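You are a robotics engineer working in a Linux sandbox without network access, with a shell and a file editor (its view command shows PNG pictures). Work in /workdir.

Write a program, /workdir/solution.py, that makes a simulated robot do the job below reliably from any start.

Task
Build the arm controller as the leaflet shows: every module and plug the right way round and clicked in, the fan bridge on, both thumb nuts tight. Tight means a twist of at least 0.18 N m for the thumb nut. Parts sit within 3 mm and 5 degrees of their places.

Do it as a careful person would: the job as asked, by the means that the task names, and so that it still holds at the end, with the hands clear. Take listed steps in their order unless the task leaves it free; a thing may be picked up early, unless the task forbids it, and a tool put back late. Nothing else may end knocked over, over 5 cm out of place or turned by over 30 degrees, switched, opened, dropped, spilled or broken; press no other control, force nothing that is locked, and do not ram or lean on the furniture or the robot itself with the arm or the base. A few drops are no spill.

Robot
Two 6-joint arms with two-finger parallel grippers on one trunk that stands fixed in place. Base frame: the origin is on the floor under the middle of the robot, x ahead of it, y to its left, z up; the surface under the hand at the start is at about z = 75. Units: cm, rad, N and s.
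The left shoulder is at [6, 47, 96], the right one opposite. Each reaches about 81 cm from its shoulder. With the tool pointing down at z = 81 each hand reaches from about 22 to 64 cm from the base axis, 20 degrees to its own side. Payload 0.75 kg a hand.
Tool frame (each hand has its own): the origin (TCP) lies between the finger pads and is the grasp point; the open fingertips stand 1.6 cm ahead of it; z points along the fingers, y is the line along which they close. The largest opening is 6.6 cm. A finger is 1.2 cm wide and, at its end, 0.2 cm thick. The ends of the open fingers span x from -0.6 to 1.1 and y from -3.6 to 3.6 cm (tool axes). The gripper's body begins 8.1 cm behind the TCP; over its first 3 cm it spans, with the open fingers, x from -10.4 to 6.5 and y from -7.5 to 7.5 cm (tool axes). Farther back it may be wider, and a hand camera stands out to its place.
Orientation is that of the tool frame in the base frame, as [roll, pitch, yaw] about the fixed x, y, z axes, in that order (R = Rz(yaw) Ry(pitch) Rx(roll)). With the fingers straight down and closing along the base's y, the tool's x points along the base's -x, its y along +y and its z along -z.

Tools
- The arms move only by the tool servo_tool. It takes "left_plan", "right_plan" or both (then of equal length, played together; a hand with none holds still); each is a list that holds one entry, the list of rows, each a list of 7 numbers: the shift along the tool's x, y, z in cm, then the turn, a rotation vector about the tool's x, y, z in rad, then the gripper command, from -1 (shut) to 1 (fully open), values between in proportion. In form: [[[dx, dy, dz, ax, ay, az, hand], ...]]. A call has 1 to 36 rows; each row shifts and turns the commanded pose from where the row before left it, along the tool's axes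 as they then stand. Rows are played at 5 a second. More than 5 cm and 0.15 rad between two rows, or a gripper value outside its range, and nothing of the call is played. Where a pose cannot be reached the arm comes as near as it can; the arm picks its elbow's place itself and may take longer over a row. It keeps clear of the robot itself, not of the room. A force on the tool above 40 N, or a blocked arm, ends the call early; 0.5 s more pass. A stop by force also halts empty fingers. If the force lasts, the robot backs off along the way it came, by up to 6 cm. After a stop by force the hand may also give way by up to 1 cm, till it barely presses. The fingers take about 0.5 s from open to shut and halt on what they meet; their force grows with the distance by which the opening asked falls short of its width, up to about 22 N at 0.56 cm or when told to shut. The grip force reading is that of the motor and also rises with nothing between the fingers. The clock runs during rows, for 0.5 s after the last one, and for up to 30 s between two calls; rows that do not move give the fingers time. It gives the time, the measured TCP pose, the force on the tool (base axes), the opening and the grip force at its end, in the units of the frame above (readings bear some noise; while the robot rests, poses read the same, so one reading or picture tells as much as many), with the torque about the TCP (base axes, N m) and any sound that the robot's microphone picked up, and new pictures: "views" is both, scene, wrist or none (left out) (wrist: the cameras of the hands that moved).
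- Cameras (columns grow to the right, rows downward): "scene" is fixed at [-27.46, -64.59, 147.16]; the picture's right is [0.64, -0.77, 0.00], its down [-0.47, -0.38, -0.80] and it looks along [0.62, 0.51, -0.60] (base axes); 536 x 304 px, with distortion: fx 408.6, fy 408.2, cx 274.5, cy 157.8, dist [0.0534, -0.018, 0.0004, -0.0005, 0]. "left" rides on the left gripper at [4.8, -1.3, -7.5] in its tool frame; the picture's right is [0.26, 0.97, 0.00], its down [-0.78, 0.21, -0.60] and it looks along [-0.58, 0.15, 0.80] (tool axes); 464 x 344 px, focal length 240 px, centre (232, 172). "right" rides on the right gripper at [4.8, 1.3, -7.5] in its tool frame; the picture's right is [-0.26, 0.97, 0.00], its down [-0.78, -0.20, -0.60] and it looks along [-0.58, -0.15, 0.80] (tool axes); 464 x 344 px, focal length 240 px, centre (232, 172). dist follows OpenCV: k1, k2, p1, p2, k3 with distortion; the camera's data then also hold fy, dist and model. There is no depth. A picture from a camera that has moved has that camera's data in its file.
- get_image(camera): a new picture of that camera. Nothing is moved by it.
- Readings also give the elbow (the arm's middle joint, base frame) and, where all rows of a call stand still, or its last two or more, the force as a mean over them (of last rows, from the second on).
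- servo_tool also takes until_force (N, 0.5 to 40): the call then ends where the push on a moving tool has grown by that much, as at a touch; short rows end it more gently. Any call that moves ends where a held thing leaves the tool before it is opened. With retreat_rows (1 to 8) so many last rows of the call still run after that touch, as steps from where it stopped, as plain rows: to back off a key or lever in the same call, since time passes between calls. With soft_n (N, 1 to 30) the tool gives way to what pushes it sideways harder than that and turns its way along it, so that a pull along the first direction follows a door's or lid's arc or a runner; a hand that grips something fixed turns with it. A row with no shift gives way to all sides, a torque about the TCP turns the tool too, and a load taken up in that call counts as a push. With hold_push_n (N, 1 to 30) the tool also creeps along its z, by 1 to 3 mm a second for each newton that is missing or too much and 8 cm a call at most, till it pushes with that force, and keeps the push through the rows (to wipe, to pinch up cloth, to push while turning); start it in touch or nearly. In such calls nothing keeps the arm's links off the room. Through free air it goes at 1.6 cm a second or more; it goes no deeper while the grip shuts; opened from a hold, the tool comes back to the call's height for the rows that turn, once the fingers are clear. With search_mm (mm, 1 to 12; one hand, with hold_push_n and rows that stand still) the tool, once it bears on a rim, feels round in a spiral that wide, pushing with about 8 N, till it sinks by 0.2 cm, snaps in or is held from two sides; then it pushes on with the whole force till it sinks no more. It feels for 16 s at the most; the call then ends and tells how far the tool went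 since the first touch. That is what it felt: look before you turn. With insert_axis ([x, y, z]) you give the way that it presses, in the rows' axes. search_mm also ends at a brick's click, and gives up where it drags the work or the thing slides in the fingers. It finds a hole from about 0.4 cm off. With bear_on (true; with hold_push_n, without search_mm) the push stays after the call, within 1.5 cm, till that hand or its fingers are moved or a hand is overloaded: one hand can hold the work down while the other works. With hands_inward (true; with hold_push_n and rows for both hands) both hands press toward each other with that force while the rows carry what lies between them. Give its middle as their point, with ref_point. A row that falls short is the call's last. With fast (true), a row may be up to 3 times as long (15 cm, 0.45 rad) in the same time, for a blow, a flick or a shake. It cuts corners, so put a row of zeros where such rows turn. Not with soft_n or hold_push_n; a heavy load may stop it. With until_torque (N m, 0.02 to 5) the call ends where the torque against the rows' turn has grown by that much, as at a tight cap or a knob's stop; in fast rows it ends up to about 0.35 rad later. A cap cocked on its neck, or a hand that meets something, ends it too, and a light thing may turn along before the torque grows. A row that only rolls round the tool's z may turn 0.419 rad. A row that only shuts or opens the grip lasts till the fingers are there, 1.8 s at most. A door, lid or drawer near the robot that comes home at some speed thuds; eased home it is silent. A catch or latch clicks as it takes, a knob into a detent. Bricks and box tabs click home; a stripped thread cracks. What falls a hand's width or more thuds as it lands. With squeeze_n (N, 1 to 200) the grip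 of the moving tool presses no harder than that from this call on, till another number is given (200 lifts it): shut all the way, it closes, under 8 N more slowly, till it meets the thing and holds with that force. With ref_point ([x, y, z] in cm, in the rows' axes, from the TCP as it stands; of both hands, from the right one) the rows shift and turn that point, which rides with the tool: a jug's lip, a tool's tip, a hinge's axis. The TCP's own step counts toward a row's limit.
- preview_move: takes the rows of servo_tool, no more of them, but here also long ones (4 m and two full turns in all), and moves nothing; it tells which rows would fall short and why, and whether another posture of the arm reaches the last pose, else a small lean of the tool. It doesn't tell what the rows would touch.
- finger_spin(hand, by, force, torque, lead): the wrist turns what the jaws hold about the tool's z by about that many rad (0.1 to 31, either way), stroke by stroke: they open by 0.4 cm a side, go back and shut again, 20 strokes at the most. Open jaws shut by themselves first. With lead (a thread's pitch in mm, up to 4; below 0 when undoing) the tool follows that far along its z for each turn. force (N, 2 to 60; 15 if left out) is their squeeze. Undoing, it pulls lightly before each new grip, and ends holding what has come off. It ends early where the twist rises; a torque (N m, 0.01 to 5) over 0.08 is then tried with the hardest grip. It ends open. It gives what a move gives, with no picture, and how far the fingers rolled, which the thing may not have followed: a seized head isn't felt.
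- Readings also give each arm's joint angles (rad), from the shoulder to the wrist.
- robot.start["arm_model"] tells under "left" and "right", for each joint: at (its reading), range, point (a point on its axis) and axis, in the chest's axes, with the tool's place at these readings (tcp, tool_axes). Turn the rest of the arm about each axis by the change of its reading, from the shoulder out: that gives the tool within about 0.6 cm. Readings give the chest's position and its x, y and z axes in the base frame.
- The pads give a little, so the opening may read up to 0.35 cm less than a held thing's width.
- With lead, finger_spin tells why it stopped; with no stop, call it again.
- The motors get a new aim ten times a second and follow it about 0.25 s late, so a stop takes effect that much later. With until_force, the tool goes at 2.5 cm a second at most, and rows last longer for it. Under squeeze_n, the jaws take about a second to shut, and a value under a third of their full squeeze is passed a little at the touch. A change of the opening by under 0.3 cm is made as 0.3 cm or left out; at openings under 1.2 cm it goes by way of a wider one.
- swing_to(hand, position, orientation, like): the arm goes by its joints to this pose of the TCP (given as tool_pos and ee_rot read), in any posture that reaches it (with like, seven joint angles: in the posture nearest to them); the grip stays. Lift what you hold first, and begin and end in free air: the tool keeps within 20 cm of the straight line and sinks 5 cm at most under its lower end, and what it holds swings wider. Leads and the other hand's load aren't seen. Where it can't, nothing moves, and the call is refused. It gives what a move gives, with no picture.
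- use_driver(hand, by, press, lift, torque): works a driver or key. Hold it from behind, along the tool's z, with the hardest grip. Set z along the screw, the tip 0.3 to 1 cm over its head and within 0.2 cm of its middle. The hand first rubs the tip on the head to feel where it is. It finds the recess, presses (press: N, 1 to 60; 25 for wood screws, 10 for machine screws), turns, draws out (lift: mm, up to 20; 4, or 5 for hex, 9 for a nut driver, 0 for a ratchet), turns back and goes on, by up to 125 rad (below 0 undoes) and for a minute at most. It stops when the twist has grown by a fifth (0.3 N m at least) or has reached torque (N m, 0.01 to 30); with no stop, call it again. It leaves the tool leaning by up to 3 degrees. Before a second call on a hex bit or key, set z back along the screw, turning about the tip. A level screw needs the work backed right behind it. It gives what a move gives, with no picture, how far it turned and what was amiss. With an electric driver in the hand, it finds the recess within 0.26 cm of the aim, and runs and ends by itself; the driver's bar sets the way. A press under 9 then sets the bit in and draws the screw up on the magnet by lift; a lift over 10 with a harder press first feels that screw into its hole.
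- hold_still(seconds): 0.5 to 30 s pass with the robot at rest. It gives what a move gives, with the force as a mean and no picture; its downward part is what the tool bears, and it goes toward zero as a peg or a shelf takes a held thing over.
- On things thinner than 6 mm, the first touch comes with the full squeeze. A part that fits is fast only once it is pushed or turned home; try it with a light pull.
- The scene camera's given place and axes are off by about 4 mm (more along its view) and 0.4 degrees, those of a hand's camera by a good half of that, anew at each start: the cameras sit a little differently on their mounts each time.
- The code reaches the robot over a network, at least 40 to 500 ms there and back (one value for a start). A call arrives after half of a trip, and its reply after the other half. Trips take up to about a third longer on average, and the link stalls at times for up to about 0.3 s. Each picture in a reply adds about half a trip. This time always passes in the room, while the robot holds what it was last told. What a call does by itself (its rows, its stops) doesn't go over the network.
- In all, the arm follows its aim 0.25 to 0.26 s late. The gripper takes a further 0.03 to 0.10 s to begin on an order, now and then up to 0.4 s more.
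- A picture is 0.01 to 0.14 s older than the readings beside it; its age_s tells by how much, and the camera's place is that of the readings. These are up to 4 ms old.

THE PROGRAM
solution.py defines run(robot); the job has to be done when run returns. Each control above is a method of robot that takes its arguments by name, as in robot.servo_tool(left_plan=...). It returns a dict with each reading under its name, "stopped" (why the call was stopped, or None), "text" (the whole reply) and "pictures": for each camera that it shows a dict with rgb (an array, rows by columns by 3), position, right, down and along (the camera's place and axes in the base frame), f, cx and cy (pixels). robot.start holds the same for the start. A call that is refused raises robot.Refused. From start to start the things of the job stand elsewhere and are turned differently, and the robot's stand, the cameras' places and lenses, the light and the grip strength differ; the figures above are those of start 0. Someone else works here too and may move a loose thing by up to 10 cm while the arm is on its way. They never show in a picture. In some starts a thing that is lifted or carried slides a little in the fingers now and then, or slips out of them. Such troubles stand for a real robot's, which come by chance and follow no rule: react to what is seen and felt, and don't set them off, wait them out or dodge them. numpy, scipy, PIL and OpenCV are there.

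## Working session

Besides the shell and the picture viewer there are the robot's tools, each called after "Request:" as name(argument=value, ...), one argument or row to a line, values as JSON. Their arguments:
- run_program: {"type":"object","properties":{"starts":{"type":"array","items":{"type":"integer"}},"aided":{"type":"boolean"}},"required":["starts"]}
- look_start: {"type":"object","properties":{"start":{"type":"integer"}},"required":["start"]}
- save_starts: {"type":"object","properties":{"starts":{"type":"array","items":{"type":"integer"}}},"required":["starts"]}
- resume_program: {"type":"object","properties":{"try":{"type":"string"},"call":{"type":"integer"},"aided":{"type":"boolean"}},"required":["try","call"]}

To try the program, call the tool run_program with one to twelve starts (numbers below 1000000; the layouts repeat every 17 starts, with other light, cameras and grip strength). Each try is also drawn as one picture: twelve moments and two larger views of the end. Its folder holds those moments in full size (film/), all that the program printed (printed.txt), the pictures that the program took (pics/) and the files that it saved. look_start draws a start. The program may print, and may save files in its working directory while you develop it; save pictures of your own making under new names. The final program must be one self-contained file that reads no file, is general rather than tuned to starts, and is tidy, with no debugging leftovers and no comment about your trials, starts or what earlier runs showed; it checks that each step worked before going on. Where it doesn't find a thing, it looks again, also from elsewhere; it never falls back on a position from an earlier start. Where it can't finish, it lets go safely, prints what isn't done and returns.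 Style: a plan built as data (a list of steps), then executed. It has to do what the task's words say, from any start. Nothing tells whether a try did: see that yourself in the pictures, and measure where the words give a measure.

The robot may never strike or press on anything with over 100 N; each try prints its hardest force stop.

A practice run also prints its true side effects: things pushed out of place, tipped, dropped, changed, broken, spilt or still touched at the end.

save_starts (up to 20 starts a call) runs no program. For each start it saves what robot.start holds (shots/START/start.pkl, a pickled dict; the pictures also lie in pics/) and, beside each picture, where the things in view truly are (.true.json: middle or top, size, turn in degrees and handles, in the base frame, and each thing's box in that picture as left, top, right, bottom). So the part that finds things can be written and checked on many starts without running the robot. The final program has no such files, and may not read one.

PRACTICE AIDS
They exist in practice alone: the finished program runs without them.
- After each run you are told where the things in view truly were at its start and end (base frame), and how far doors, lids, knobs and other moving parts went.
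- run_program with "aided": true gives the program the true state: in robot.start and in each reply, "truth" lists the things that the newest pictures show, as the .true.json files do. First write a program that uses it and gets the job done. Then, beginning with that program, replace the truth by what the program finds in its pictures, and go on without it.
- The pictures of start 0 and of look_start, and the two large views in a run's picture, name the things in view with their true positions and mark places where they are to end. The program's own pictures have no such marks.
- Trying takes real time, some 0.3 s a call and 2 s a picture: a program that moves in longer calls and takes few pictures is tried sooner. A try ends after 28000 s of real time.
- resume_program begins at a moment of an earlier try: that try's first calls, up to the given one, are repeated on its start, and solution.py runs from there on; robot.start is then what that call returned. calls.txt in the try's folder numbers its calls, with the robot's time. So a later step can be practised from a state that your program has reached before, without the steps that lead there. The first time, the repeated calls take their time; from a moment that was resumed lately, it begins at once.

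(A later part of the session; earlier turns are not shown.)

Request:
run_program(
  starts=[340,341,342,343,344,345,346,347,348,349,352,356],
)

```text
start 340: the program ran to its end; ended at 2003 s after 1267 calls; force stops 0; side effects: none; picture: runs/039_start340/film.png
truly, at the start (base frame, cm): fan bridge middle [48.2, 5.0, 76.2], turned -90.0 degrees; processor module middle [46.5, 23.0, 76.3], turned -90.0 degrees; regulator module middle [47.5, -9.0, 76.4], turned -90.0 degrees; relay middle [47.5, -16.0, 76.6], turned -90.0 degrees; driver module middle [40.0, 18.5, 76.5], turned -90.0 degrees; driver module middle [40.0, 25.5, 76.5], turned -90.0 degrees; driver module middle [33.5, 18.5, 76.5], turned -90.0 degrees; terminal plug middle [33.0, -8.5, 76.5], turned -90.0 degrees; terminal plug middle [33.0, -15.5, 76.5], turned -90.0 degrees; thumb nut middle [40.2, -8.5, 76.1], turned -90.0 degrees; thumb nut middle [40.2, -15.5, 76.1], turned -90.0 degrees; controller board middle [37.7, 5.0, 78.4], turned -90.0 degrees; antistatic work tray middle [40.5, 5.0, 75.5], turned -90.0 degrees; motor power cord middle [61.3, 24.2, 75.8]; barrel power plug middle [62.0, 4.7, 76.1], turned -124.0 degrees
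truly, at the end (base frame, cm): fan bridge middle [38.7, 5.0, 80.8], turned -90.0 degrees; processor module middle [40.4, 8.6, 78.1], turned -90.0 degrees; relay middle [41.4, -1.6, 78.3], turned -90.0 degrees; driver module middle [35.3, 10.4, 78.2], turned -90.0 degrees; driver module middle [35.3, 6.7, 78.2], turned -90.0 degrees; driver module middle [35.3, 3.0, 78.2], turned -89.0 degrees; terminal plug middle [37.0, -0.6, 78.2], turned -89.0 degrees; terminal plug middle [33.5, -1.2, 78.2], turned -89.0 degrees; thumb nut middle [38.6, 12.8, 81.1], turned -13.0 degrees; thumb nut middle [38.6, -2.8, 81.1], turned -26.0 degrees; controller leaflet middle [44.8, -45.0, 88.3], turned -100.0 degrees; motor power cord middle [61.3, 24.2, 75.8]; table tennis ball middle [68.7, -18.0, 81.6], turned -90.0 degrees; table tennis ball middle [66.5, -44.5, 77.4], turned -90.0 degrees; small plastic cup middle [68.7, -18.0, 77.4], turned -90.0 degrees; table tennis ball middle [64.8, -53.0, 77.4], turned -90.0 degrees
setback: the white driver does not go in
the controller is built
cpu 90 looks 108

start 341: the program ran to its end; ended at 1741 s after 1255 calls; force stops 1, the hardest at 41 N; side effects: none; picture: runs/039_start341/film.png
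truly, at the start (base frame, cm): fan bridge middle [53.2, 10.0, 76.2], turned -90.0 degrees; processor module middle [51.5, 28.0, 76.3], turned -90.0 degrees; regulator module middle [52.5, -4.0, 76.4], turned -90.0 degrees; relay middle [52.5, -11.0, 76.6], turned -90.0 degrees; driver module middle [45.0, 23.5, 76.5], turned -90.0 degrees; driver module middle [45.0, 30.5, 76.5], turned -90.0 degrees; driver module middle [38.5, 23.5, 76.5], turned -90.0 degrees; terminal plug middle [38.0, -3.5, 76.5], turned -90.0 degrees; terminal plug middle [38.0, -10.5, 76.5], turned -90.0 degrees; thumb nut middle [45.2, -3.5, 76.1], turned -90.0 degrees; thumb nut middle [45.2, -10.5, 76.1], turned -90.0 degrees; controller board middle [42.7, 10.0, 78.4], turned -90.0 degrees; antistatic work tray middle [45.5, 10.0, 75.5], turned -90.0 degrees; motor power cord middle [66.3, 29.2, 75.8]; controller leaflet middle [50.0, -41.8, 88.3], turned -93.0 degrees; barrel power jack middle [69.6, 7.9, 76.0], turned -124.0 degrees
truly, at the end (base frame, cm): fan bridge middle [42.7, 9.7, 80.8], turned -93.0 degrees; relay middle [45.2, 3.1, 78.3], turned -92.0 degrees; driver module middle [39.6, 15.4, 78.2], turned -93.0 degrees; driver module middle [39.5, 11.7, 78.2], turned -93.0 degrees; driver module middle [39.3, 8.0, 78.2], turned -93.0 degrees; terminal plug middle [37.3, 3.9, 78.2], turned -94.0 degrees; thumb nut middle [43.1, 17.7, 81.1], turned 58.0 degrees; thumb nut middle [42.3, 2.0, 81.1], turned -157.0 degrees; controller leaflet middle [50.0, -41.8, 88.3], turned -93.0 degrees; motor power cord middle [66.3, 29.2, 75.8]; controller board middle [41.9, 9.9, 78.4], turned -93.0 degrees; antistatic work tray middle [45.5, 10.0, 75.5], turned -90.0 degrees
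setback: the regulator has not clicked home
the controller is built
cpu 100 looks 105

start 342: the program ran to its end; ended at 1581 s after 1183 calls; force stops 0; side effects: none; picture: runs/039_start342/film.png
truly, at the start (base frame, cm): fan bridge middle [48.2, 5.0, 76.2], turned -90.0 degrees; processor module middle [46.5, 23.0, 76.3], turned -90.0 degrees; regulator module middle [47.5, -9.0, 76.4], turned -90.0 degrees; relay middle [47.5, -16.0, 76.6], turned -90.0 degrees; driver module middle [40.0, 18.5, 76.5], turned -90.0 degrees; driver module middle [40.0, 25.5, 76.5], turned -90.0 degrees; driver module middle [33.5, 18.5, 76.5], turned -90.0 degrees; terminal plug middle [33.0, -8.5, 76.5], turned -90.0 degrees; terminal plug middle [33.0, -15.5, 76.5], turned -90.0 degrees; thumb nut middle [40.2, -8.5, 76.1], turned -90.0 degrees; thumb nut middle [40.2, -15.5, 76.1], turned -90.0 degrees; controller board middle [37.7, 5.0, 78.4], turned -90.0 degrees; antistatic work tray middle [40.5, 5.0, 75.5], turned -90.0 degrees; controller leaflet middle [42.1, -44.3, 88.3], turned -101.0 degrees; barrel power plug middle [62.0, 4.7, 76.1], turned -124.0 degrees; taped wire joint middle [64.1, -0.4, 75.5], turned -104.0 degrees
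truly, at the end (base frame, cm): fan bridge middle [38.3, 5.1, 80.8], turned -89.0 degrees; processor module middle [40.0, 8.8, 78.1], turned -89.0 degrees; driver module middle [34.8, 10.5, 78.2], turned -89.0 degrees; driver module middle [34.9, 6.8, 78.2], turned -89.0 degrees; driver module middle [34.9, 3.1, 78.2], turned -89.0 degrees; terminal plug middle [33.2, -1.1, 78.2], turned -89.0 degrees; thumb nut middle [38.1, 13.0, 81.1], turned -63.0 degrees; thumb nut middle [38.3, -2.7, 81.1], turned -25.0 degrees; controller leaflet middle [42.1, -44.3, 88.3], turned -101.0 degrees; motor power cord middle [61.3, 24.2, 75.8]; table tennis ball middle [68.7, -18.0, 81.6], turned -90.0 degrees; motor power adapter middle [69.7, 44.4, 79.9], turned -90.0 degrees; table tennis ball middle [66.5, -44.5, 77.4], turned -90.0 degrees; small plastic cup middle [68.7, -18.0, 77.4], turned -90.0 degrees; table tennis ball middle [64.8, -53.0, 77.4], turned -90.0 degrees; ball tray middle [66.0, -49.0, 76.4], turned -90.0 degrees
truly, parts that move: bench power switch turns from -10 (shut) to 10 (open) degrees: 10 at the start, 10 to 10 on the way, 10 at the end
setback: the regulator has shifted too far in the fingers
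the controller is built
cpu 82 looks 99

start 343: the program ran to its end; ended at 1622 s after 1046 calls; force stops 0; side effects: none; picture: runs/039_start343/film.png
truly, at the start (base frame, cm): fan bridge middle [43.2, 5.0, 76.2], turned -90.0 degrees; processor module middle [41.5, 23.0, 76.3], turned -90.0 degrees; regulator module middle [42.5, -9.0, 76.4], turned -90.0 degrees; relay middle [42.5, -16.0, 76.6], turned -90.0 degrees; driver module middle [35.0, 18.5, 76.5], turned -90.0 degrees; driver module middle [35.0, 25.5, 76.5], turned -90.0 degrees; driver module middle [28.5, 18.5, 76.5], turned -90.0 degrees; terminal plug middle [28.0, -8.5, 76.5], turned -90.0 degrees; terminal plug middle [28.0, -15.5, 76.5], turned -90.0 degrees; thumb nut middle [35.2, -8.5, 76.1], turned -90.0 degrees; thumb nut middle [35.2, -15.5, 76.1], turned -90.0 degrees; controller leaflet middle [43.9, -44.9, 88.3], turned -99.0 degrees; controller board middle [32.7, 5.0, 78.4], turned -90.0 degrees; table tennis ball middle [63.7, -18.0, 81.6], turned -90.0 degrees; antistatic work tray middle [35.5, 5.0, 75.5], turned -90.0 degrees; small plastic cup middle [63.7, -18.0, 77.4], turned -90.0 degrees
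truly, at the end (base frame, cm): fan bridge middle [33.6, 4.9, 80.8], turned -90.0 degrees; processor module middle [35.3, 8.6, 78.1], turned -90.0 degrees; driver module middle [30.2, 10.4, 78.2], turned -90.0 degrees; driver module middle [30.2, 6.7, 78.2], turned -90.0 degrees; driver module middle [30.2, 3.0, 78.2], turned -90.0 degrees; terminal plug middle [31.9, -0.6, 78.2], turned -91.0 degrees; terminal plug middle [28.4, -1.2, 78.2], turned -90.0 degrees; thumb nut middle [33.5, 12.8, 81.1], turned -94.0 degrees; thumb nut middle [33.5, -2.9, 81.1], turned -14.0 degrees; controller leaflet middle [43.9, -44.9, 88.3], turned -99.0 degrees; motor power cord middle [56.3, 24.2, 75.8]; motor power adapter middle [64.7, 44.4, 79.9], turned -90.0 degrees; ball tray middle [61.0, -49.0, 76.4], turned -90.0 degrees; computer power adapter middle [74.3, 44.4, 79.9], turned -90.0 degrees; computer power cord middle [73.6, 29.5, 76.2]; small plastic cup middle [72.5, -45.0, 77.2], turned -90.0 degrees
truly, parts that move: bench power switch turns from -10 (shut) to 10 (open) degrees: 10 at the start, 10 to 10 on the way, 10 at the end
setback: the thumb nut slipped out of the fingers
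the controller is built
cpu 97 looks 96

start 344: the program ran to its end; ended at 1605 s after 1158 calls; force stops 0; side effects: none; picture: runs/039_start344/film.png
truly, at the start (base frame, cm): fan bridge middle [53.2, 10.0, 76.2], turned -90.0 degrees; processor module middle [51.5, 28.0, 76.3], turned -90.0 degrees; regulator module middle [52.5, -4.0, 76.4], turned -90.0 degrees; relay middle [52.5, -11.0, 76.6], turned -90.0 degrees; driver module middle [45.0, 23.5, 76.5], turned -90.0 degrees; driver module middle [45.0, 30.5, 76.5], turned -90.0 degrees; driver module middle [38.5, 23.5, 76.5], turned -90.0 degrees; terminal plug middle [38.0, -3.5, 76.5], turned -90.0 degrees; terminal plug middle [38.0, -10.5, 76.5], turned -90.0 degrees; thumb nut middle [45.2, -3.5, 76.1], turned -90.0 degrees; thumb nut middle [45.2, -10.5, 76.1], turned -90.0 degrees; controller board middle [42.7, 10.0, 78.4], turned -90.0 degrees; antistatic work tray middle [45.5, 10.0, 75.5], turned -90.0 degrees; controller leaflet middle [50.1, -40.6, 88.3], turned -97.0 degrees; motor power cord middle [66.3, 29.2, 75.8]; barrel power plug middle [67.0, 9.7, 76.1], turned -124.0 degrees
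truly, at the end (base frame, cm): fan bridge middle [43.4, 9.9, 80.8], turned -90.0 degrees; processor module middle [45.2, 13.6, 78.1], turned -90.0 degrees; relay middle [46.2, 3.4, 78.3], turned -90.0 degrees; driver module middle [40.1, 15.4, 78.2], turned -90.0 degrees; driver module middle [40.1, 11.7, 78.2], turned -90.0 degrees; driver module middle [40.1, 8.0, 78.2], turned -90.0 degrees; terminal plug middle [41.8, 4.4, 78.2], turned -91.0 degrees; terminal plug middle [38.3, 3.8, 78.2], turned -92.0 degrees; thumb nut middle [43.4, 17.8, 81.1], turned 59.0 degrees; thumb nut middle [43.4, 2.2, 81.1], turned -162.0 degrees; controller leaflet middle [50.1, -40.6, 88.3], turned -97.0 degrees; motor power cord middle [66.3, 29.2, 75.8]; controller board middle [42.6, 10.0, 78.4], turned -90.0 degrees; antistatic work tray middle [45.5, 10.0, 75.5], turned -90.0 degrees
the controller is built
cpu 88 looks 97

start 345: the program ran to its end; ended at 1335 s after 880 calls; force stops 0; side effects: none; picture: runs/039_start345/film.png
truly, at the start (base frame, cm): fan bridge middle [38.2, 10.0, 76.2], turned -90.0 degrees; processor module middle [36.5, 28.0, 76.3], turned -90.0 degrees; regulator module middle [37.5, -4.0, 76.4], turned -90.0 degrees; relay middle [37.5, -11.0, 76.6], turned -90.0 degrees; driver module middle [30.0, 23.5, 76.5], turned -90.0 degrees; driver module middle [30.0, 30.5, 76.5], turned -90.0 degrees; driver module middle [23.5, 23.5, 76.5], turned -90.0 degrees; terminal plug middle [23.0, -3.5, 76.5], turned -90.0 degrees; terminal plug middle [23.0, -10.5, 76.5], turned -90.0 degrees; thumb nut middle [30.2, -3.5, 76.1], turned -90.0 degrees; thumb nut middle [30.2, -10.5, 76.1], turned -90.0 degrees; controller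 board middle [27.7, 10.0, 78.4], turned -90.0 degrees; antistatic work tray middle [30.5, 10.0, 75.5], turned -90.0 degrees; table tennis ball middle [58.7, -13.0, 81.6], turned -90.0 degrees; taped wire joint middle [54.1, 4.6, 75.5], turned -104.0 degrees; barrel power plug middle [52.0, 9.7, 76.1], turned -124.0 degrees
truly, at the end (base frame, cm): fan bridge middle [28.7, 10.0, 80.8], turned -90.0 degrees; processor module middle [30.4, 13.6, 78.1], turned -90.0 degrees; driver module middle [25.3, 15.4, 78.2], turned -90.0 degrees; driver module middle [25.3, 11.7, 78.2], turned -90.0 degrees; driver module middle [25.3, 8.0, 78.2], turned -90.0 degrees; terminal plug middle [27.0, 4.4, 78.2], turned -90.0 degrees; terminal plug middle [23.5, 3.8, 78.2], turned -90.0 degrees; thumb nut middle [28.6, 17.8, 81.1], turned 61.0 degrees; thumb nut middle [28.6, 2.1, 81.1], turned 19.0 degrees; controller leaflet middle [37.6, -39.3, 88.3], turned -98.0 degrees; motor power cord middle [51.3, 29.2, 75.8]; table tennis ball middle [56.5, -39.5, 77.4], turned -90.0 degrees; bench power switch middle [52.5, 50.0, 78.1], turned to 10.0 degrees (shut -10.0, open 10.0); table tennis ball middle [58.7, -13.0, 81.6], turned -90.0 degrees; motor power adapter middle [59.7, 49.4, 79.9], turned -90.0 degrees; table tennis ball middle [54.8, -48.0, 77.4], turned -90.0 degrees
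truly, parts that move: bench power switch turns from -10 (shut) to 10 (open) degrees: 10 at the start, 10 to 10 on the way, 10 at the end
the controller is built
cpu 72 looks 81

start 346: the program ran to its end; ended at 1490 s after 916 calls; force stops 0; side effects: none; picture: runs/039_start346/film.png
truly, at the start (base frame, cm): fan bridge middle [43.2, 20.0, 76.2], turned -90.0 degrees; processor module middle [41.5, 38.0, 76.3], turned -90.0 degrees; regulator module middle [42.5, 6.0, 76.4], turned -90.0 degrees; relay middle [42.5, -1.0, 76.6], turned -90.0 degrees; driver module middle [35.0, 33.5, 76.5], turned -90.0 degrees; driver module middle [35.0, 40.5, 76.5], turned -90.0 degrees; driver module middle [28.5, 33.5, 76.5], turned -90.0 degrees; terminal plug middle [28.0, 6.5, 76.5], turned -90.0 degrees; terminal plug middle [28.0, -0.5, 76.5], turned -90.0 degrees; thumb nut middle [35.2, 6.5, 76.1], turned -90.0 degrees; thumb nut middle [35.2, -0.5, 76.1], turned -90.0 degrees; controller board middle [32.7, 20.0, 78.4], turned -90.0 degrees; antistatic work tray middle [35.5, 20.0, 75.5], turned -90.0 degrees; motor power cord middle [56.3, 39.2, 75.8]; controller leaflet middle [39.5, -29.5, 88.3], turned -101.0 degrees; table tennis ball middle [63.7, -3.0, 81.6], turned -90.0 degrees
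truly, at the end (base frame, cm): fan bridge middle [33.3, 20.0, 80.8], turned -90.0 degrees; processor module middle [35.0, 23.7, 78.1], turned -89.0 degrees; regulator module middle [35.1, 17.9, 78.1], turned -89.0 degrees; relay middle [36.2, 13.5, 78.3], turned -91.0 degrees; driver module middle [29.9, 25.4, 78.2], turned -90.0 degrees; driver module middle [29.9, 21.7, 78.2], turned -89.0 degrees; driver module middle [30.0, 18.0, 78.2], turned -89.0 degrees; terminal plug middle [28.3, 13.7, 78.2], turned -90.0 degrees; thumb nut middle [33.1, 27.9, 81.1], turned -100.0 degrees; thumb nut middle [33.4, 12.2, 81.1], turned 170.0 degrees; controller leaflet middle [39.5, -29.5, 88.3], turned -101.0 degrees; table tennis ball middle [59.8, -38.0, 77.4], turned -90.0 degrees; table tennis ball middle [61.5, -29.5, 77.4], turned -90.0 degrees; motor power cord middle [56.3, 39.2, 75.8]; controller board middle [32.5, 20.0, 78.4], turned -89.0 degrees; antistatic work tray middle [35.5, 20.0, 75.5], turned -90.0 degrees
the controller is built
cpu 75 looks 81

start 347: the program ran to its end; ended at 1215 s after 963 calls; force stops 0; side effects: none; picture: runs/039_start347/film.png
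truly, at the start (base frame, cm): fan bridge middle [43.2, 15.0, 76.2], turned -90.0 degrees; processor module middle [41.5, 33.0, 76.3], turned -90.0 degrees; regulator module middle [42.5, 1.0, 76.4], turned -90.0 degrees; relay middle [42.5, -6.0, 76.6], turned -90.0 degrees; driver module middle [35.0, 28.5, 76.5], turned -90.0 degrees; driver module middle [35.0, 35.5, 76.5], turned -90.0 degrees; driver module middle [28.5, 28.5, 76.5], turned -90.0 degrees; terminal plug middle [28.0, 1.5, 76.5], turned -90.0 degrees; terminal plug middle [28.0, -5.5, 76.5], turned -90.0 degrees; thumb nut middle [35.2, 1.5, 76.1], turned -90.0 degrees; thumb nut middle [35.2, -5.5, 76.1], turned -90.0 degrees; controller board middle [32.7, 15.0, 78.4], turned -90.0 degrees; antistatic work tray middle [35.5, 15.0, 75.5], turned -90.0 degrees; motor power cord middle [56.3, 34.2, 75.8]; table tennis ball middle [63.7, -8.0, 81.6], turned -90.0 degrees; barrel power plug middle [57.0, 14.7, 76.1], turned -124.0 degrees
truly, at the end (base frame, cm): fan bridge middle [33.1, 14.9, 80.8], turned -91.0 degrees; processor module middle [34.9, 18.6, 78.1], turned -91.0 degrees; regulator module middle [34.8, 12.8, 78.1], turned -92.0 degrees; relay middle [35.7, 8.3, 78.3], turned -92.0 degrees; driver module middle [29.9, 20.5, 78.2], turned -92.0 degrees; driver module middle [29.8, 16.8, 78.2], turned -92.0 degrees; driver module middle [29.7, 13.1, 78.2], turned -91.0 degrees; terminal plug middle [31.3, 9.4, 78.2], turned -92.0 degrees; terminal plug middle [27.8, 8.9, 78.2], turned -92.0 degrees; thumb nut middle [33.2, 22.8, 81.1], turned -111.0 degrees; thumb nut middle [32.9, 7.2, 81.1], turned -107.0 degrees; controller leaflet middle [43.5, -34.2, 88.3], turned -102.0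 degrees; motor power cord middle [56.3, 34.2, 75.8]; ball tray middle [61.0, -39.0, 76.4], turned -90.0 degrees; controller board middle [32.3, 15.0, 78.4], turned -91.0 degrees; antistatic work tray middle [35.5, 15.0, 75.5], turned -90.0 degrees
the controller is built
cpu 74 looks 82

start 348: the program ran to its end; ended at 1736 s after 1202 calls; force stops 1, the hardest at 45 N; side effects: none; picture: runs/039_start348/film.png
truly, at the start (base frame, cm): fan bridge middle [48.2, 10.0, 76.2], turned -90.0 degrees; processor module middle [46.5, 28.0, 76.3], turned -90.0 degrees; regulator module middle [47.5, -4.0, 76.4], turned -90.0 degrees; relay middle [47.5, -11.0, 76.6], turned -90.0 degrees; driver module middle [40.0, 23.5, 76.5], turned -90.0 degrees; driver module middle [40.0, 30.5, 76.5], turned -90.0 degrees; driver module middle [33.5, 23.5, 76.5], turned -90.0 degrees; terminal plug middle [33.0, -3.5, 76.5], turned -90.0 degrees; terminal plug middle [33.0, -10.5, 76.5], turned -90.0 degrees; thumb nut middle [40.2, -3.5, 76.1], turned -90.0 degrees; thumb nut middle [40.2, -10.5, 76.1], turned -90.0 degrees; motor power cord middle [61.3, 29.2, 75.8]; controller board middle [37.7, 10.0, 78.4], turned -90.0 degrees; antistatic work tray middle [40.5, 10.0, 75.5], turned -90.0 degrees; barrel power plug middle [62.0, 9.7, 76.1], turned -124.0 degrees; barrel power jack middle [64.6, 7.9, 76.0], turned -124.0 degrees
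truly, at the end (base frame, cm): fan bridge middle [38.2, 9.8, 80.8], turned -92.0 degrees; processor module middle [40.2, 13.3, 78.1], turned -91.0 degrees; driver module middle [35.1, 15.3, 78.2], turned -92.0 degrees; driver module middle [35.0, 11.6, 78.2], turned -91.0 degrees; driver module middle [34.9, 7.9, 78.2], turned -92.0 degrees; terminal plug middle [33.0, 3.7, 78.2], turned -92.0 degrees; thumb nut middle [38.5, 17.6, 81.1], turned -116.0 degrees; thumb nut middle [38.1, 1.9, 81.1], turned -22.0 degrees; controller leaflet middle [45.5, -40.6, 88.3], turned -97.0 degrees; motor power cord middle [61.3, 29.2, 75.8]; controller board middle [37.5, 9.8, 78.4], turned -92.0 degrees; ball tray middle [66.0, -44.0, 76.4], turned -90.0 degrees; motor power adapter middle [69.7, 49.4, 79.9], turned -90.0 degrees; antistatic work tray middle [40.5, 10.0, 75.5], turned -90.0 degrees; table tennis ball middle [68.7, -13.0, 81.6], turned -90.0 degrees; barrel power plug middle [62.0, 9.7, 76.1], turned -124.0 degrees
setback: the regulator has not clicked home
the controller is built
cpu 111 looks 106

start 349: the program ran to its end; ended at 1960 s after 1171 calls; force stops 0; side effects: none; picture: runs/039_start349/film.png
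truly, at the start (base frame, cm): fan bridge middle [43.2, 10.0, 76.2], turned -90.0 degrees; processor module middle [41.5, 28.0, 76.3], turned -90.0 degrees; regulator module middle [42.5, -4.0, 76.4], turned -90.0 degrees; relay middle [42.5, -11.0, 76.6], turned -90.0 degrees; driver module middle [35.0, 23.5, 76.5], turned -90.0 degrees; driver module middle [35.0, 30.5, 76.5], turned -90.0 degrees; driver module middle [28.5, 23.5, 76.5], turned -90.0 degrees; terminal plug middle [28.0, -3.5, 76.5], turned -90.0 degrees; terminal plug middle [28.0, -10.5, 76.5], turned -90.0 degrees; thumb nut middle [35.2, -3.5, 76.1], turned -90.0 degrees; thumb nut middle [35.2, -10.5, 76.1], turned -90.0 degrees; controller board middle [32.7, 10.0, 78.4], turned -90.0 degrees; antistatic work tray middle [35.5, 10.0, 75.5], turned -90.0 degrees; motor power cord middle [56.3, 29.2, 75.8]; barrel power plug middle [57.0, 9.7, 76.1], turned -124.0 degrees; barrel power jack middle [59.6, 7.9, 76.0], turned -124.0 degrees
truly, at the end (base frame, cm): fan bridge middle [33.6, 9.8, 80.8], turned -90.0 degrees; processor module middle [35.3, 13.5, 78.1], turned -90.0 degrees; driver module middle [30.2, 15.3, 78.2], turned -90.0 degrees; driver module middle [30.2, 11.6, 78.2], turned -90.0 degrees; driver module middle [30.2, 7.9, 78.2], turned -90.0 degrees; terminal plug middle [31.9, 4.3, 78.2], turned -90.0 degrees; terminal plug middle [28.4, 3.7, 78.2], turned -90.0 degrees; thumb nut middle [33.6, 17.7, 81.1], turned 60.0 degrees; thumb nut middle [33.5, 2.1, 81.1], turned 21.0 degrees; controller leaflet middle [43.4, -39.2, 88.3], turned -102.0 degrees; motor power cord middle [56.3, 29.2, 75.8]; motor power adapter middle [64.7, 49.4, 79.9], turned -90.0 degrees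; ball tray middle [61.0, -44.0, 76.4], turned -90.0 degrees; controller board middle [32.7, 9.9, 78.4], turned -90.0 degrees; antistatic work tray middle [35.5, 10.0, 75.5], turned -90.0 degrees; barrel power plug middle [57.0, 9.7, 76.1], turned -124.0 degrees
setback: the white driver does not go in
the controller is built
cpu 93 looks 106

start 352: the program ran to its end; ended at 1681 s after 1033 calls; force stops 0; side effects: none; picture: runs/039_start352/film.png
truly, at the start (base frame, cm): fan bridge middle [53.2, 5.0, 76.2], turned -90.0 degrees; processor module middle [51.5, 23.0, 76.3], turned -90.0 degrees; regulator module middle [52.5, -9.0, 76.4], turned -90.0 degrees; relay middle [52.5, -16.0, 76.6], turned -90.0 degrees; driver module middle [45.0, 18.5, 76.5], turned -90.0 degrees; driver module middle [45.0, 25.5, 76.5], turned -90.0 degrees; driver module middle [38.5, 18.5, 76.5], turned -90.0 degrees; terminal plug middle [38.0, -8.5, 76.5], turned -90.0 degrees; terminal plug middle [38.0, -15.5, 76.5], turned -90.0 degrees; thumb nut middle [45.2, -8.5, 76.1], turned -90.0 degrees; thumb nut middle [45.2, -15.5, 76.1], turned -90.0 degrees; controller board middle [42.7, 5.0, 78.4], turned -90.0 degrees; antistatic work tray middle [45.5, 5.0, 75.5], turned -90.0 degrees; barrel power plug middle [67.0, 4.7, 76.1], turned -124.0 degrees; motor power cord middle [66.3, 24.2, 75.8]
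truly, at the end (base frame, cm): fan bridge middle [43.3, 4.7, 80.8], turned -91.0 degrees; processor module middle [45.1, 8.3, 78.1], turned -91.0 degrees; regulator module middle [45.0, 2.5, 78.1], turned -91.0 degrees; relay middle [45.9, -1.9, 78.3], turned -92.0 degrees; driver module middle [40.0, 10.2, 78.2], turned -91.0 degrees; driver module middle [39.9, 6.5, 78.2], turned -91.0 degrees; driver module middle [39.9, 2.8, 78.2], turned -91.0 degrees; terminal plug middle [41.5, -0.8, 78.2], turned -91.0 degrees; terminal plug middle [38.0, -1.3, 78.2], turned -91.0 degrees; thumb nut middle [43.4, 12.6, 81.1], turned -71.0 degrees; thumb nut middle [43.0, -3.1, 81.1], turned -25.0 degrees; controller leaflet middle [53.4, -44.2, 88.3], turned -102.0 degrees; motor power cord middle [66.3, 24.2, 75.8]; table tennis ball middle [73.7, -18.0, 81.6], turned -90.0 degrees; table tennis ball middle [71.5, -44.5, 77.4], turned -90.0 degrees; controller board middle [42.4, 4.8, 78.4], turned -91.0 degrees
the controller is built
cpu 85 looks 92

start 356: the program ran to its end; ended at 1632 s after 1169 calls; force stops 0; side effects: none; picture: runs/039_start356/film.png
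truly, at the start (base frame, cm): fan bridge middle [53.2, 5.0, 76.2], turned -90.0 degrees; processor module middle [51.5, 23.0, 76.3], turned -90.0 degrees; regulator module middle [52.5, -9.0, 76.4], turned -90.0 degrees; relay middle [52.5, -16.0, 76.6], turned -90.0 degrees; driver module middle [45.0, 18.5, 76.5], turned -90.0 degrees; driver module middle [45.0, 25.5, 76.5], turned -90.0 degrees; driver module middle [38.5, 18.5, 76.5], turned -90.0 degrees; terminal plug middle [38.0, -8.5, 76.5], turned -90.0 degrees; terminal plug middle [38.0, -15.5, 76.5], turned -90.0 degrees; thumb nut middle [45.2, -8.5, 76.1], turned -90.0 degrees; thumb nut middle [45.2, -15.5, 76.1], turned -90.0 degrees; controller board middle [42.7, 5.0, 78.4], turned -90.0 degrees; antistatic work tray middle [45.5, 5.0, 75.5], turned -90.0 degrees; motor power cord middle [66.3, 24.2, 75.8]; barrel power plug middle [67.0, 4.7, 76.1], turned -124.0 degrees; controller leaflet middle [53.4, -44.2, 88.3], turned -102.0 degrees
truly, at the end (base frame, cm): fan bridge middle [43.7, 4.9, 80.8], turned -91.0 degrees; processor module middle [45.4, 8.5, 78.1], turned -91.0 degrees; regulator module middle [45.4, 2.7, 78.1], turned -90.0 degrees; relay middle [46.3, -1.7, 78.3], turned -92.0 degrees; driver module middle [40.3, 10.4, 78.2], turned -91.0 degrees; driver module middle [40.3, 6.7, 78.2], turned -91.0 degrees; driver module middle [40.3, 3.0, 78.2], turned -90.0 degrees; terminal plug middle [42.0, -0.6, 78.2], turned -91.0 degrees; terminal plug middle [38.4, -1.2, 78.2], turned -90.0 degrees; thumb nut middle [43.7, 12.8, 81.1], turned 21.0 degrees; thumb nut middle [43.5, -2.9, 81.1], turned -26.0 degrees; controller leaflet middle [53.4, -44.2, 88.3], turned -102.0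 degrees; motor power cord middle [66.3, 24.2, 75.8]; table tennis ball middle [73.7, -18.0, 81.6], turned -90.0 degrees; motor power adapter middle [74.7, 44.4, 79.9], turned -90.0 degrees
the controller is built
cpu 87 looks 100
```

```bash
cd /workdir && cat lg.sh && ./lg.sh 039_start340 170 | awk '/== plug_in \(.white/,/== plug_in \(.terminal/' | head -90
```

```text
#!/bin/bash
# lg.sh run  : compact log
sed -E 's/"(left|right) joints allow[^"]*",? ?//; s/,? ?.head pan, tilt: [^]]*\].//' runs/$1/log.txt | grep -v '! [0-9]* \[\] ' | sed -E 's/ +/ /g; s/\[ /[/g; s/np.float32//g; s/array//g' | cut -c1-${2:-200}
== plug_in ('white driver', 'GRIP') t 611
 route white driver 0.1 left 0.2s
pick white driver left across [-0. -1. 0.] tilt 0.00 at [33.45 18.4 75.4 ] call 359
 look 42 left board 0.72 [-0.1 0.8 0.6 -0.5 -0.1 0.2] sd [0.1 0.1 0.2]
 follow white driver 0.80 1.00 [-0.4 0.2 0.1 0. -0. -0.4]
 look 43 left board 0.66 [-0.2 0.2 0.2 -0.2 -0.1 0. ] sd [0.2 0.1 0.2]
 follow white driver 0.73 1.00 [0.3 0.1 0.1 0. -0. 0.1]
 ease 5 steps, left 0.05 [-2. 1.5] F [-2.6 2.1 1.9]
 holds w 1.29 [2.1 0. -0.5 -0. -0.5 -0. ]
 withdraw 5 steps worst 1.7
 carried 13 rows, top 8.1 off [4. -1. 12.]
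 look 44 left board 0.68 [0.5 -1.1 0.5 0.1 -0.2 -0. ] sd [0.1 0.1 0.1]
 in hand [1.8 -0.1 -0.4 -0. -0.5 -0.1] | 0.75 [-0.3 -0.1 -0. ] 0.77 [-0. -1.4 -0.1] 0.76 [0.1 -1.7 -0.2]
 look 45 left board 0.68 [0.4 -0.4 -0. -0. -0.2 0. ] sd [0.1 0. 0.1]
 in hand [1.7 -0.1 -0.4 -0. -0.6 -0.1] | 0.74 [-0.4 -0.2 0. ] 0.77 [-0.1 -1.2 -0. ] 0.73 [-0.1 -1.2 2.1]
 ease 11 steps, left 0.38 [-0.3 -0.4] F [-2.7 6.5 8.3]
 withdraw 3 steps worst 1.9
 look 46 left board 0.70 [0.2 -0.1 -0.2 0. -0.2 0. ] sd [0.1 0.1 0.1]
 in hand [2. 0.1 0.8 -0.1 -0.4 -0.3] | 0.76 [-0.4 -0.2 -0. ] 0.78 [-0.1 -1.3 -0.1] 0.76 [0.1 -1.9 0.3]
 look 47 left board 0.69 [-0.2 -0.3 0. -0. -0.1 0. ] sd [0.1 0.1 0.1]
 in hand [2. 0.1 0.8 -0.1 -0.4 -0.4] | 0.79 [0.1 -0. -0. ] 0.79 [0.2 -0.3 -0.1] 0.77 [0.4 -0.7 1.2]
 ease 14 steps, left 0.46 [0.2 -0.2] F [-3.8 7.9 7.7]
 withdraw 4 steps worst 2.1
 look 48 left board 0.68 [0.1 0. -0.1 -0. -0.2 -0.1] sd [0.1 0.1 0.1]
 in hand [2. 0.1 0.8 -0.1 -0.4 -0.5] | 0.73 [0. -0. -0.] 0.73 [0.1 -0.3 -0.1] 0.72 [0.3 -0.7 1.1]
 look 49 left board 0.69 [-0. -0.2 -0. 0. -0.1 0.1] sd [0.1 0.1 0.1]
 in hand [2. 0.1 0.8 -0.1 -0.4 -0.3] | 0.79 [0.1 -0. -0. ] 0.79 [0.2 -0.3 -0.2] 0.77 [0.4 -0.6 1.6]
 ease 19 steps, left 0.59 [0.1 -0. ] F [1.6 -1.2 9.6]
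 withdraw 4 steps worst 2.8
 look 50 left board 0.69 [-0. -0.1 -0. -0. -0.1 -0. ] sd [0.1 0.1 0.1]
 in hand [1.9 0.1 0.8 -0.1 -0.4 -0.4] | 0.74 [-0. -0. -0.] 0.74 [0.1 -0.3 -0.1] 0.74 [0.3 -0.6 0.3]
 look 51 left board 0.68 [-0.1 0.2 -0.5 -0. -0.1 0. ] sd [0.1 0. 0.1]
 in hand [2. 0.1 0.8 -0.1 -0.4 -0.4] | 0.76 [0.1 -0. 0. ] 0.76 [0.2 -0.3 0. ] 0.72 [0.3 0. 3.6]
 ease 8 steps, left 0.56 [0.4 -0.5] F [-1.9 5.5 8.5]
 withdraw 4 steps worst 4.4
 look 52 left board 0.68 [0.1 0.1 0.1 0. -0.1 0. ] sd [0.1 0.1 0.1]
 in hand [2. 0.1 0.8 -0.1 -0.4 -0.4] | 0.79 [0. -0. -0.] 0.79 [0.2 -0.6 -0.1] 0.79 [0.5 -1.1 -0.1]
 look 53 left board 0.69 [-0.3 -0.2 0.2 0. -0.1 0. ] sd [0.1 0. 0.1]
 in hand [2.1 0.1 0.8 -0.1 -0.4 -0.4] | 0.75 [0.1 -0. 0. ] 0.75 [0.3 -0.3 0. ] 0.74 [0.3 -0.4 0.8]
 ease 13 steps, left 0.47 [0.7 -0.4] F [1. -1.1 8.3]
 withdraw 4 steps worst 2.0
## setback: the white driver does not go in
 carried 12 rows, top 7.9 off [2. -2. 6.]
 look 54 left board 0.70 [-0.4 0.4 0.6 -0.4 0.3 0.3] sd [0.1 0.1 0.2]
 in hand [1.9 0.1 0.8 -0.2 -0.4 -0.6] | 0.76 [-0. -0. -0.] 0.76 [0.1 -0.4 -0. ] 0.76 [0.2 -0.6 0.4]
 ease 13 steps, left 0.16 [-0.4 0.1] F [-1.9 1.9 8.4]
 withdraw 6 steps worst 3.1
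 route white driver 0.1 left 0.2s
pick white driver left across [-0. -1. 0.] tilt -0.00 at [34.69 16.83 75.4 ] call 515
 look 55 left board 0.75 [0.5 0.2 0.3 -0.4 0.3 0.1] sd [0.1 0.1 0.2]
 follow white driver 0.79 1.00 [-0.3 -0.1 0. 0. -0. 0.7]
 look 56 left board 0.69 [-0.2 0.1 0.3 -0.5 0.2 -0. ] sd [0.1 0.1 0.2]
 follow white driver 0.72 1.00 [-0. 0.4 0.2 0. -0. -0.2]
 ease 8 steps, left 0.06 [-0.5 -0.4] F [-1.4 1.3 2. ]
 holds w 1.29 [0.6 0. -0.6 0. -0.3 0. ]
 withdraw 6 steps worst 1.4
 carried 12 rows, top 8.1 off [3. -2. 10.]
 look 57 left board 0.69 [1.2 -0.2 -0.2 0.2 -0.1 -0.3] sd [0.1 0.1 0.1]
 in hand [0.3 -0.1 -0.4 0. -0.3 -0.2] | 0.74 [-0.3 -0.2 0. ] 0.78 [-0.1 -1.5 -0.1] 0.77 [0.1 -1.8 -0.4]
 look 58 left board 0.68 [0.5 -0.5 -0.1 0.1 -0.1 -0.2] sd [0.1 0.1 0.1]
 in hand [0.2 -0.1 -0.4 0.1 -0.3 -0.3] | 0.74 [-0.4 -0.2 0. ] 0.78 [-0.1 -1.6 -0. ] 0.77 [-0.1 -1.6 2.1]
 ease 8 steps, left 0.43 [1.2 -1.7] F [1.1 -1.1 9.8]
 withdraw 3 steps worst 1.6
 look 59 left board 0.70 [0.4 0. -0.2 0.1 -0.1 -0.2] sd [0.1 0.1 0.1]
 in hand [0.5 0. 0.9 -0. -0.3 -0.4] | 0.73 [-0.5 -0.2 0. ] 0.77 [-0.1 -1.5 -0. ] 0.76 [-0.1 -1.5 0.8]
 look 60 left board 0.70 [-0.2 -0.1 -0.1 0. -0.1 0. ] sd [0.1 0. 0.1]
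 in hand [0.6 0.1 0.9 -0. -0.3 -0.4] | 0.79 [0.1 -0.1 0.1] 0.79 [0.4 -0.8 0.1] 0.77 [0.5 -0.5 3.8]
 ease 11 steps, left 0.07 [-0.5 -0.2] F [-0.1 2.1 8.1]
 ! 567 ['heard: snap'] F [-0.08 0.1 20.48] T -0.03
 press 3 steps click F [-0.08 0.1 20.48] moved [0.3 0.2 -1.4]
 withdraw 9 steps worst 2.1
 look 61 left board 0.69 [0.5 0.4 -0.1 0. -0.1 0.1] sd [0.1 0.1 0.1]
 inspect white driver 0.90 1.00 [0.1 0.1 0.2 -0.3 0.1 0.2]
== plug_in ('terminal plug', 'inner terminal') t 942
```

```bash
cd /workdir && ./lg.sh 039_start349 170 | awk '/== plug_in \(.white/,/== plug_in \(.terminal/' | head -90
```

```text
== plug_in ('white driver', 'GRIP') t 600
 route white driver 0.1 left 0.1s
pick white driver left across [-0. -1. 0.] tilt 0.00 at [29.01 23.48 75.4 ] call 326
 look 41 left board 0.68 [0.1 1.3 1.2 0. -0.2 0.1] sd [0.1 0.1 0.3]
 follow white driver 0.81 1.00 [-0.5 0.1 0.2 0. 0. -0.2]
 look 42 left board 0.67 [-0.4 0.7 1.2 0.1 -0.1 0. ] sd [0.2 0.1 0.3]
 follow white driver 0.74 1.00 [0.4 0.2 0.3 0. -0. 0.1]
 ease 11 steps, left 0.03 [2.5 -2.4] F [1.4 -1.2 1.5]
 holds w 1.33 [-2.5 0. -0.3 -0. -0. -0. ]
 withdraw 5 steps worst 6.0
 carried 13 rows, top 8.1 off [4. -1. 9.]
 look 43 left board 0.66 [0.7 -0.7 0.2 0.4 -0.1 0. ] sd [0.1 0.1 0.1]
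 in hand [-3.2 -0.2 -0.2 -0. -0.1 -0.1] | 0.78 [-0.7 -0.2 0. ] 0.79 [-0.7 -1.2 -0.2] 0.79 [-0.5 -1.6 -1.4]
 look 44 left board 0.64 [-0.1 -0.7 -0.1 0.3 -0. 0.1] sd [0.1 0.1 0.1]
 in hand [-2.7 0.2 2.8 -0.1 0. 0. ] | 0.68 [-0.7 -0.2 0.1] 0.81 [-0.2 -3.1 -0.1] 0.79 [-0.1 -3.1 1.1]
 ease 12 steps, left 0.22 [0.9 0.3] F [-0.9 3.7 8.3]
 withdraw 6 steps worst 4.0
 look 45 left board 0.67 [-0.1 -0.6 0.4 0.3 -0. 0.2] sd [0.1 0.1 0.1]
 in hand [-2.6 0.2 2.8 -0.2 0.1 0.1] | 0.80 [0.1 -0. -0.1] 0.80 [0.3 -0.5 -0.2] 0.81 [0.3 -0.7 -2.1]
 look 46 left board 0.65 [-0.2 -0.2 -0.3 0.2 0. 0. ] sd [0. 0. 0.1]
 in hand [-2.5 0.2 2.8 -0.2 0. 0.1] | 0.83 [0.2 -0. 0. ] 0.83 [0.4 -0.5 -0. ] 0.82 [0.5 -0.5 0.6]
 ease 8 steps, left 0.24 [1.3 0.1] F [-1.9 4.7 7.8]
 withdraw 4 steps worst 1.6
 look 47 left board 0.67 [0.1 0. 0. 0.2 -0. -0. ] sd [0.1 0.1 0.1]
 in hand [-2.7 0.2 2.8 -0.2 0.1 0. ] | 0.80 [-0. -0.1 -0. ] 0.80 [0.2 -0.7 -0.1] 0.80 [0.4 -1. -0.9]
 look 48 left board 0.67 [0. -0. -0.1 0.2 -0. 0. ] sd [0.1 0.1 0.1]
 in hand [-2.6 0.2 2.8 -0.1 -0. -0. ] | 0.81 [0.1 -0. 0. ] 0.82 [0.3 -0.4 0. ] 0.79 [0.3 -0.1 1.8]
 ease 5 steps, left 0.64 [-0.2 -0.2] F [-1.8 1.5 7.4]
 withdraw 4 steps worst 2.1
 look 49 left board 0.66 [-0.1 0.3 -0.1 0.2 -0. 0.1] sd [0.1 0.1 0.1]
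 in hand [-2.6 0.2 2.7 -0.1 0.1 0. ] | 0.79 [0.1 0. -0.1] 0.79 [-0. 0.3 -0.2] 0.80 [0.1 -0. -1.8]
 look 50 left board 0.67 [0.1 -0.4 -0.1 0.1 -0.1 -0.1] sd [0.1 0. 0.1]
 in hand [-2.5 0.2 2.8 -0.1 -0.1 -0. ] | 0.81 [0.1 -0. 0.1] 0.81 [0.3 -0.4 0.2] 0.79 [0.3 -0. 4. ]
 ease 9 steps, left 0.68 [0.1 -0.4] F [-2.9 6.1 10.2]
 withdraw 4 steps worst 3.9
 look 51 left board 0.66 [0.2 -0. 0. 0.2 -0. -0. ] sd [0.1 0.1 0.1]
 in hand [-2.6 0.1 2.8 -0.1 0.1 0. ] | 0.80 [0.1 0. -0.1] 0.80 [0.2 -0.2 -0.2] 0.81 [0.2 -0.3 -2.2]
 look 52 left board 0.65 [0.5 0.7 -0.5 -0.1 0.1 0. ] sd [0.1 0. 0.1]
 in hand [-2.6 0.2 2.8 -0.1 -0. -0.1] | 0.82 [0.1 -0. 0. ] 0.82 [0.3 -0.5 0. ] 0.78 [0.3 -0.2 2. ]
 ease 14 steps, left 0.56 [1.2 0.5] F [-0.5 3.1 7.1]
 withdraw 4 steps worst 2.1
## setback: the white driver does not go in
 carried 12 rows, top 7.8 off [4. -7. 9.]
 look 53 left board 0.68 [-0.3 0.3 0.7 -0.3 0.3 -0.1] sd [0.1 0.1 0.2]
 in hand [-2.7 0.1 2.8 -0.1 0.1 0.2] | 0.80 [-0. -0. -0.1] 0.79 [0.2 -0.3 -0.2] 0.79 [0.3 -0.3 -3.1]
 ease 12 steps, left 0.29 [0.9 -0.7] F [-2.9 2.9 7.3]
 withdraw 7 steps worst 5.3
 route white driver 0.1 left 0.1s
pick white driver left across [-0. -1. 0.] tilt -0.00 at [30.47 21.99 75.4 ] call 471
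 look 54 left board 0.72 [0.2 0. 0.5 -0.2 0.3 0.1] sd [0.1 0.1 0.2]
 follow white driver 0.79 1.00 [-1.3 -0.8 0.2 0. 0. -0.3]
 look 55 left board 0.63 [0. 0.1 0.5 -0.4 0.2 0. ] sd [0.1 0.1 0.1]
 follow white driver 0.74 1.00 [0.2 0.5 0.3 0. -0. 0. ]
 ease 6 steps, left 0.04 [-1.8 2.6] F [-1.3 1.3 1.6]
 holds w 1.33 [2. -0. -0.4 -0. -0.8 0. ]
 withdraw 5 steps worst 2.6
 carried 12 rows, top 8.1 off [3. -3. 10.]
 look 56 left board 0.65 [0.2 -0.3 -0.4 0.3 -0.2 -0. ] sd [0.1 0.1 0.1]
 in hand [1.6 -0.3 -0.3 0.1 -0.8 -0.2] | 0.67 [-0.4 -0.2 0. ] 0.73 [-0.1 -2.5 -0.1] 0.73 [-0. -2.6 0.5]
 look 57 left board 0.66 [-0.1 -0.5 -0. 0.2 -0. -0. ] sd [0.1 0. 0.1]
 in hand [1.4 -0.3 -0.2 0.2 -0.8 -0.2] | 0.70 [-0.6 -0.3 0.1] 0.77 [-0. -2.5 -0. ] 0.71 [-0.4 -1.3 6.6]
 ease 10 steps, left 0.31 [0.3 -1. ] F [-3.1 3.8 10.2]
 withdraw 5 steps worst 1.5
 look 58 left board 0.66 [0.3 0.1 -0.3 0.2 -0.2 0. ] sd [0.1 0.1 0.1]
 in hand [2. 0.1 2.3 0.1 -0.6 -0.2] | 0.67 [-0.3 -0.2 0.1] 0.75 [0.1 -2.7 -0.1] 0.73 [0.2 -3.1 1.5]
 look 59 left board 0.66 [-0.2 -0.4 -0.2 0.1 0. -0.1] sd [0.1 0. 0.1]
 in hand [2.1 0.1 2.3 0.2 -0.6 -0.3] | 0.79 [0. -0. -0.] 0.79 [0.1 -0.3 -0.1] 0.77 [0.3 -0.3 2.1]
 ease 6 steps, left 0.17 [0.3 -0.2] F [-2.5 3.3 7.3]
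 ! 521 ['heard: snap'] F [1.14 -1.83 19.7 ] T 0.05
 press 3 steps click F [1.14 -1.83 19.7 ] moved [0.6 0.7 -0.8]
 withdraw 9 steps worst 1.8
 look 60 left board 0.69 [-0.4 0.6 0.1 0.1 -0.1 0. ] sd [0.1 0.1 0.1]
 inspect white driver 0.94 1.00 [0.2 0.1 0.6 -0.1 -0.2 0.5]
== plug_in ('terminal plug', 'inner terminal') t 928
```

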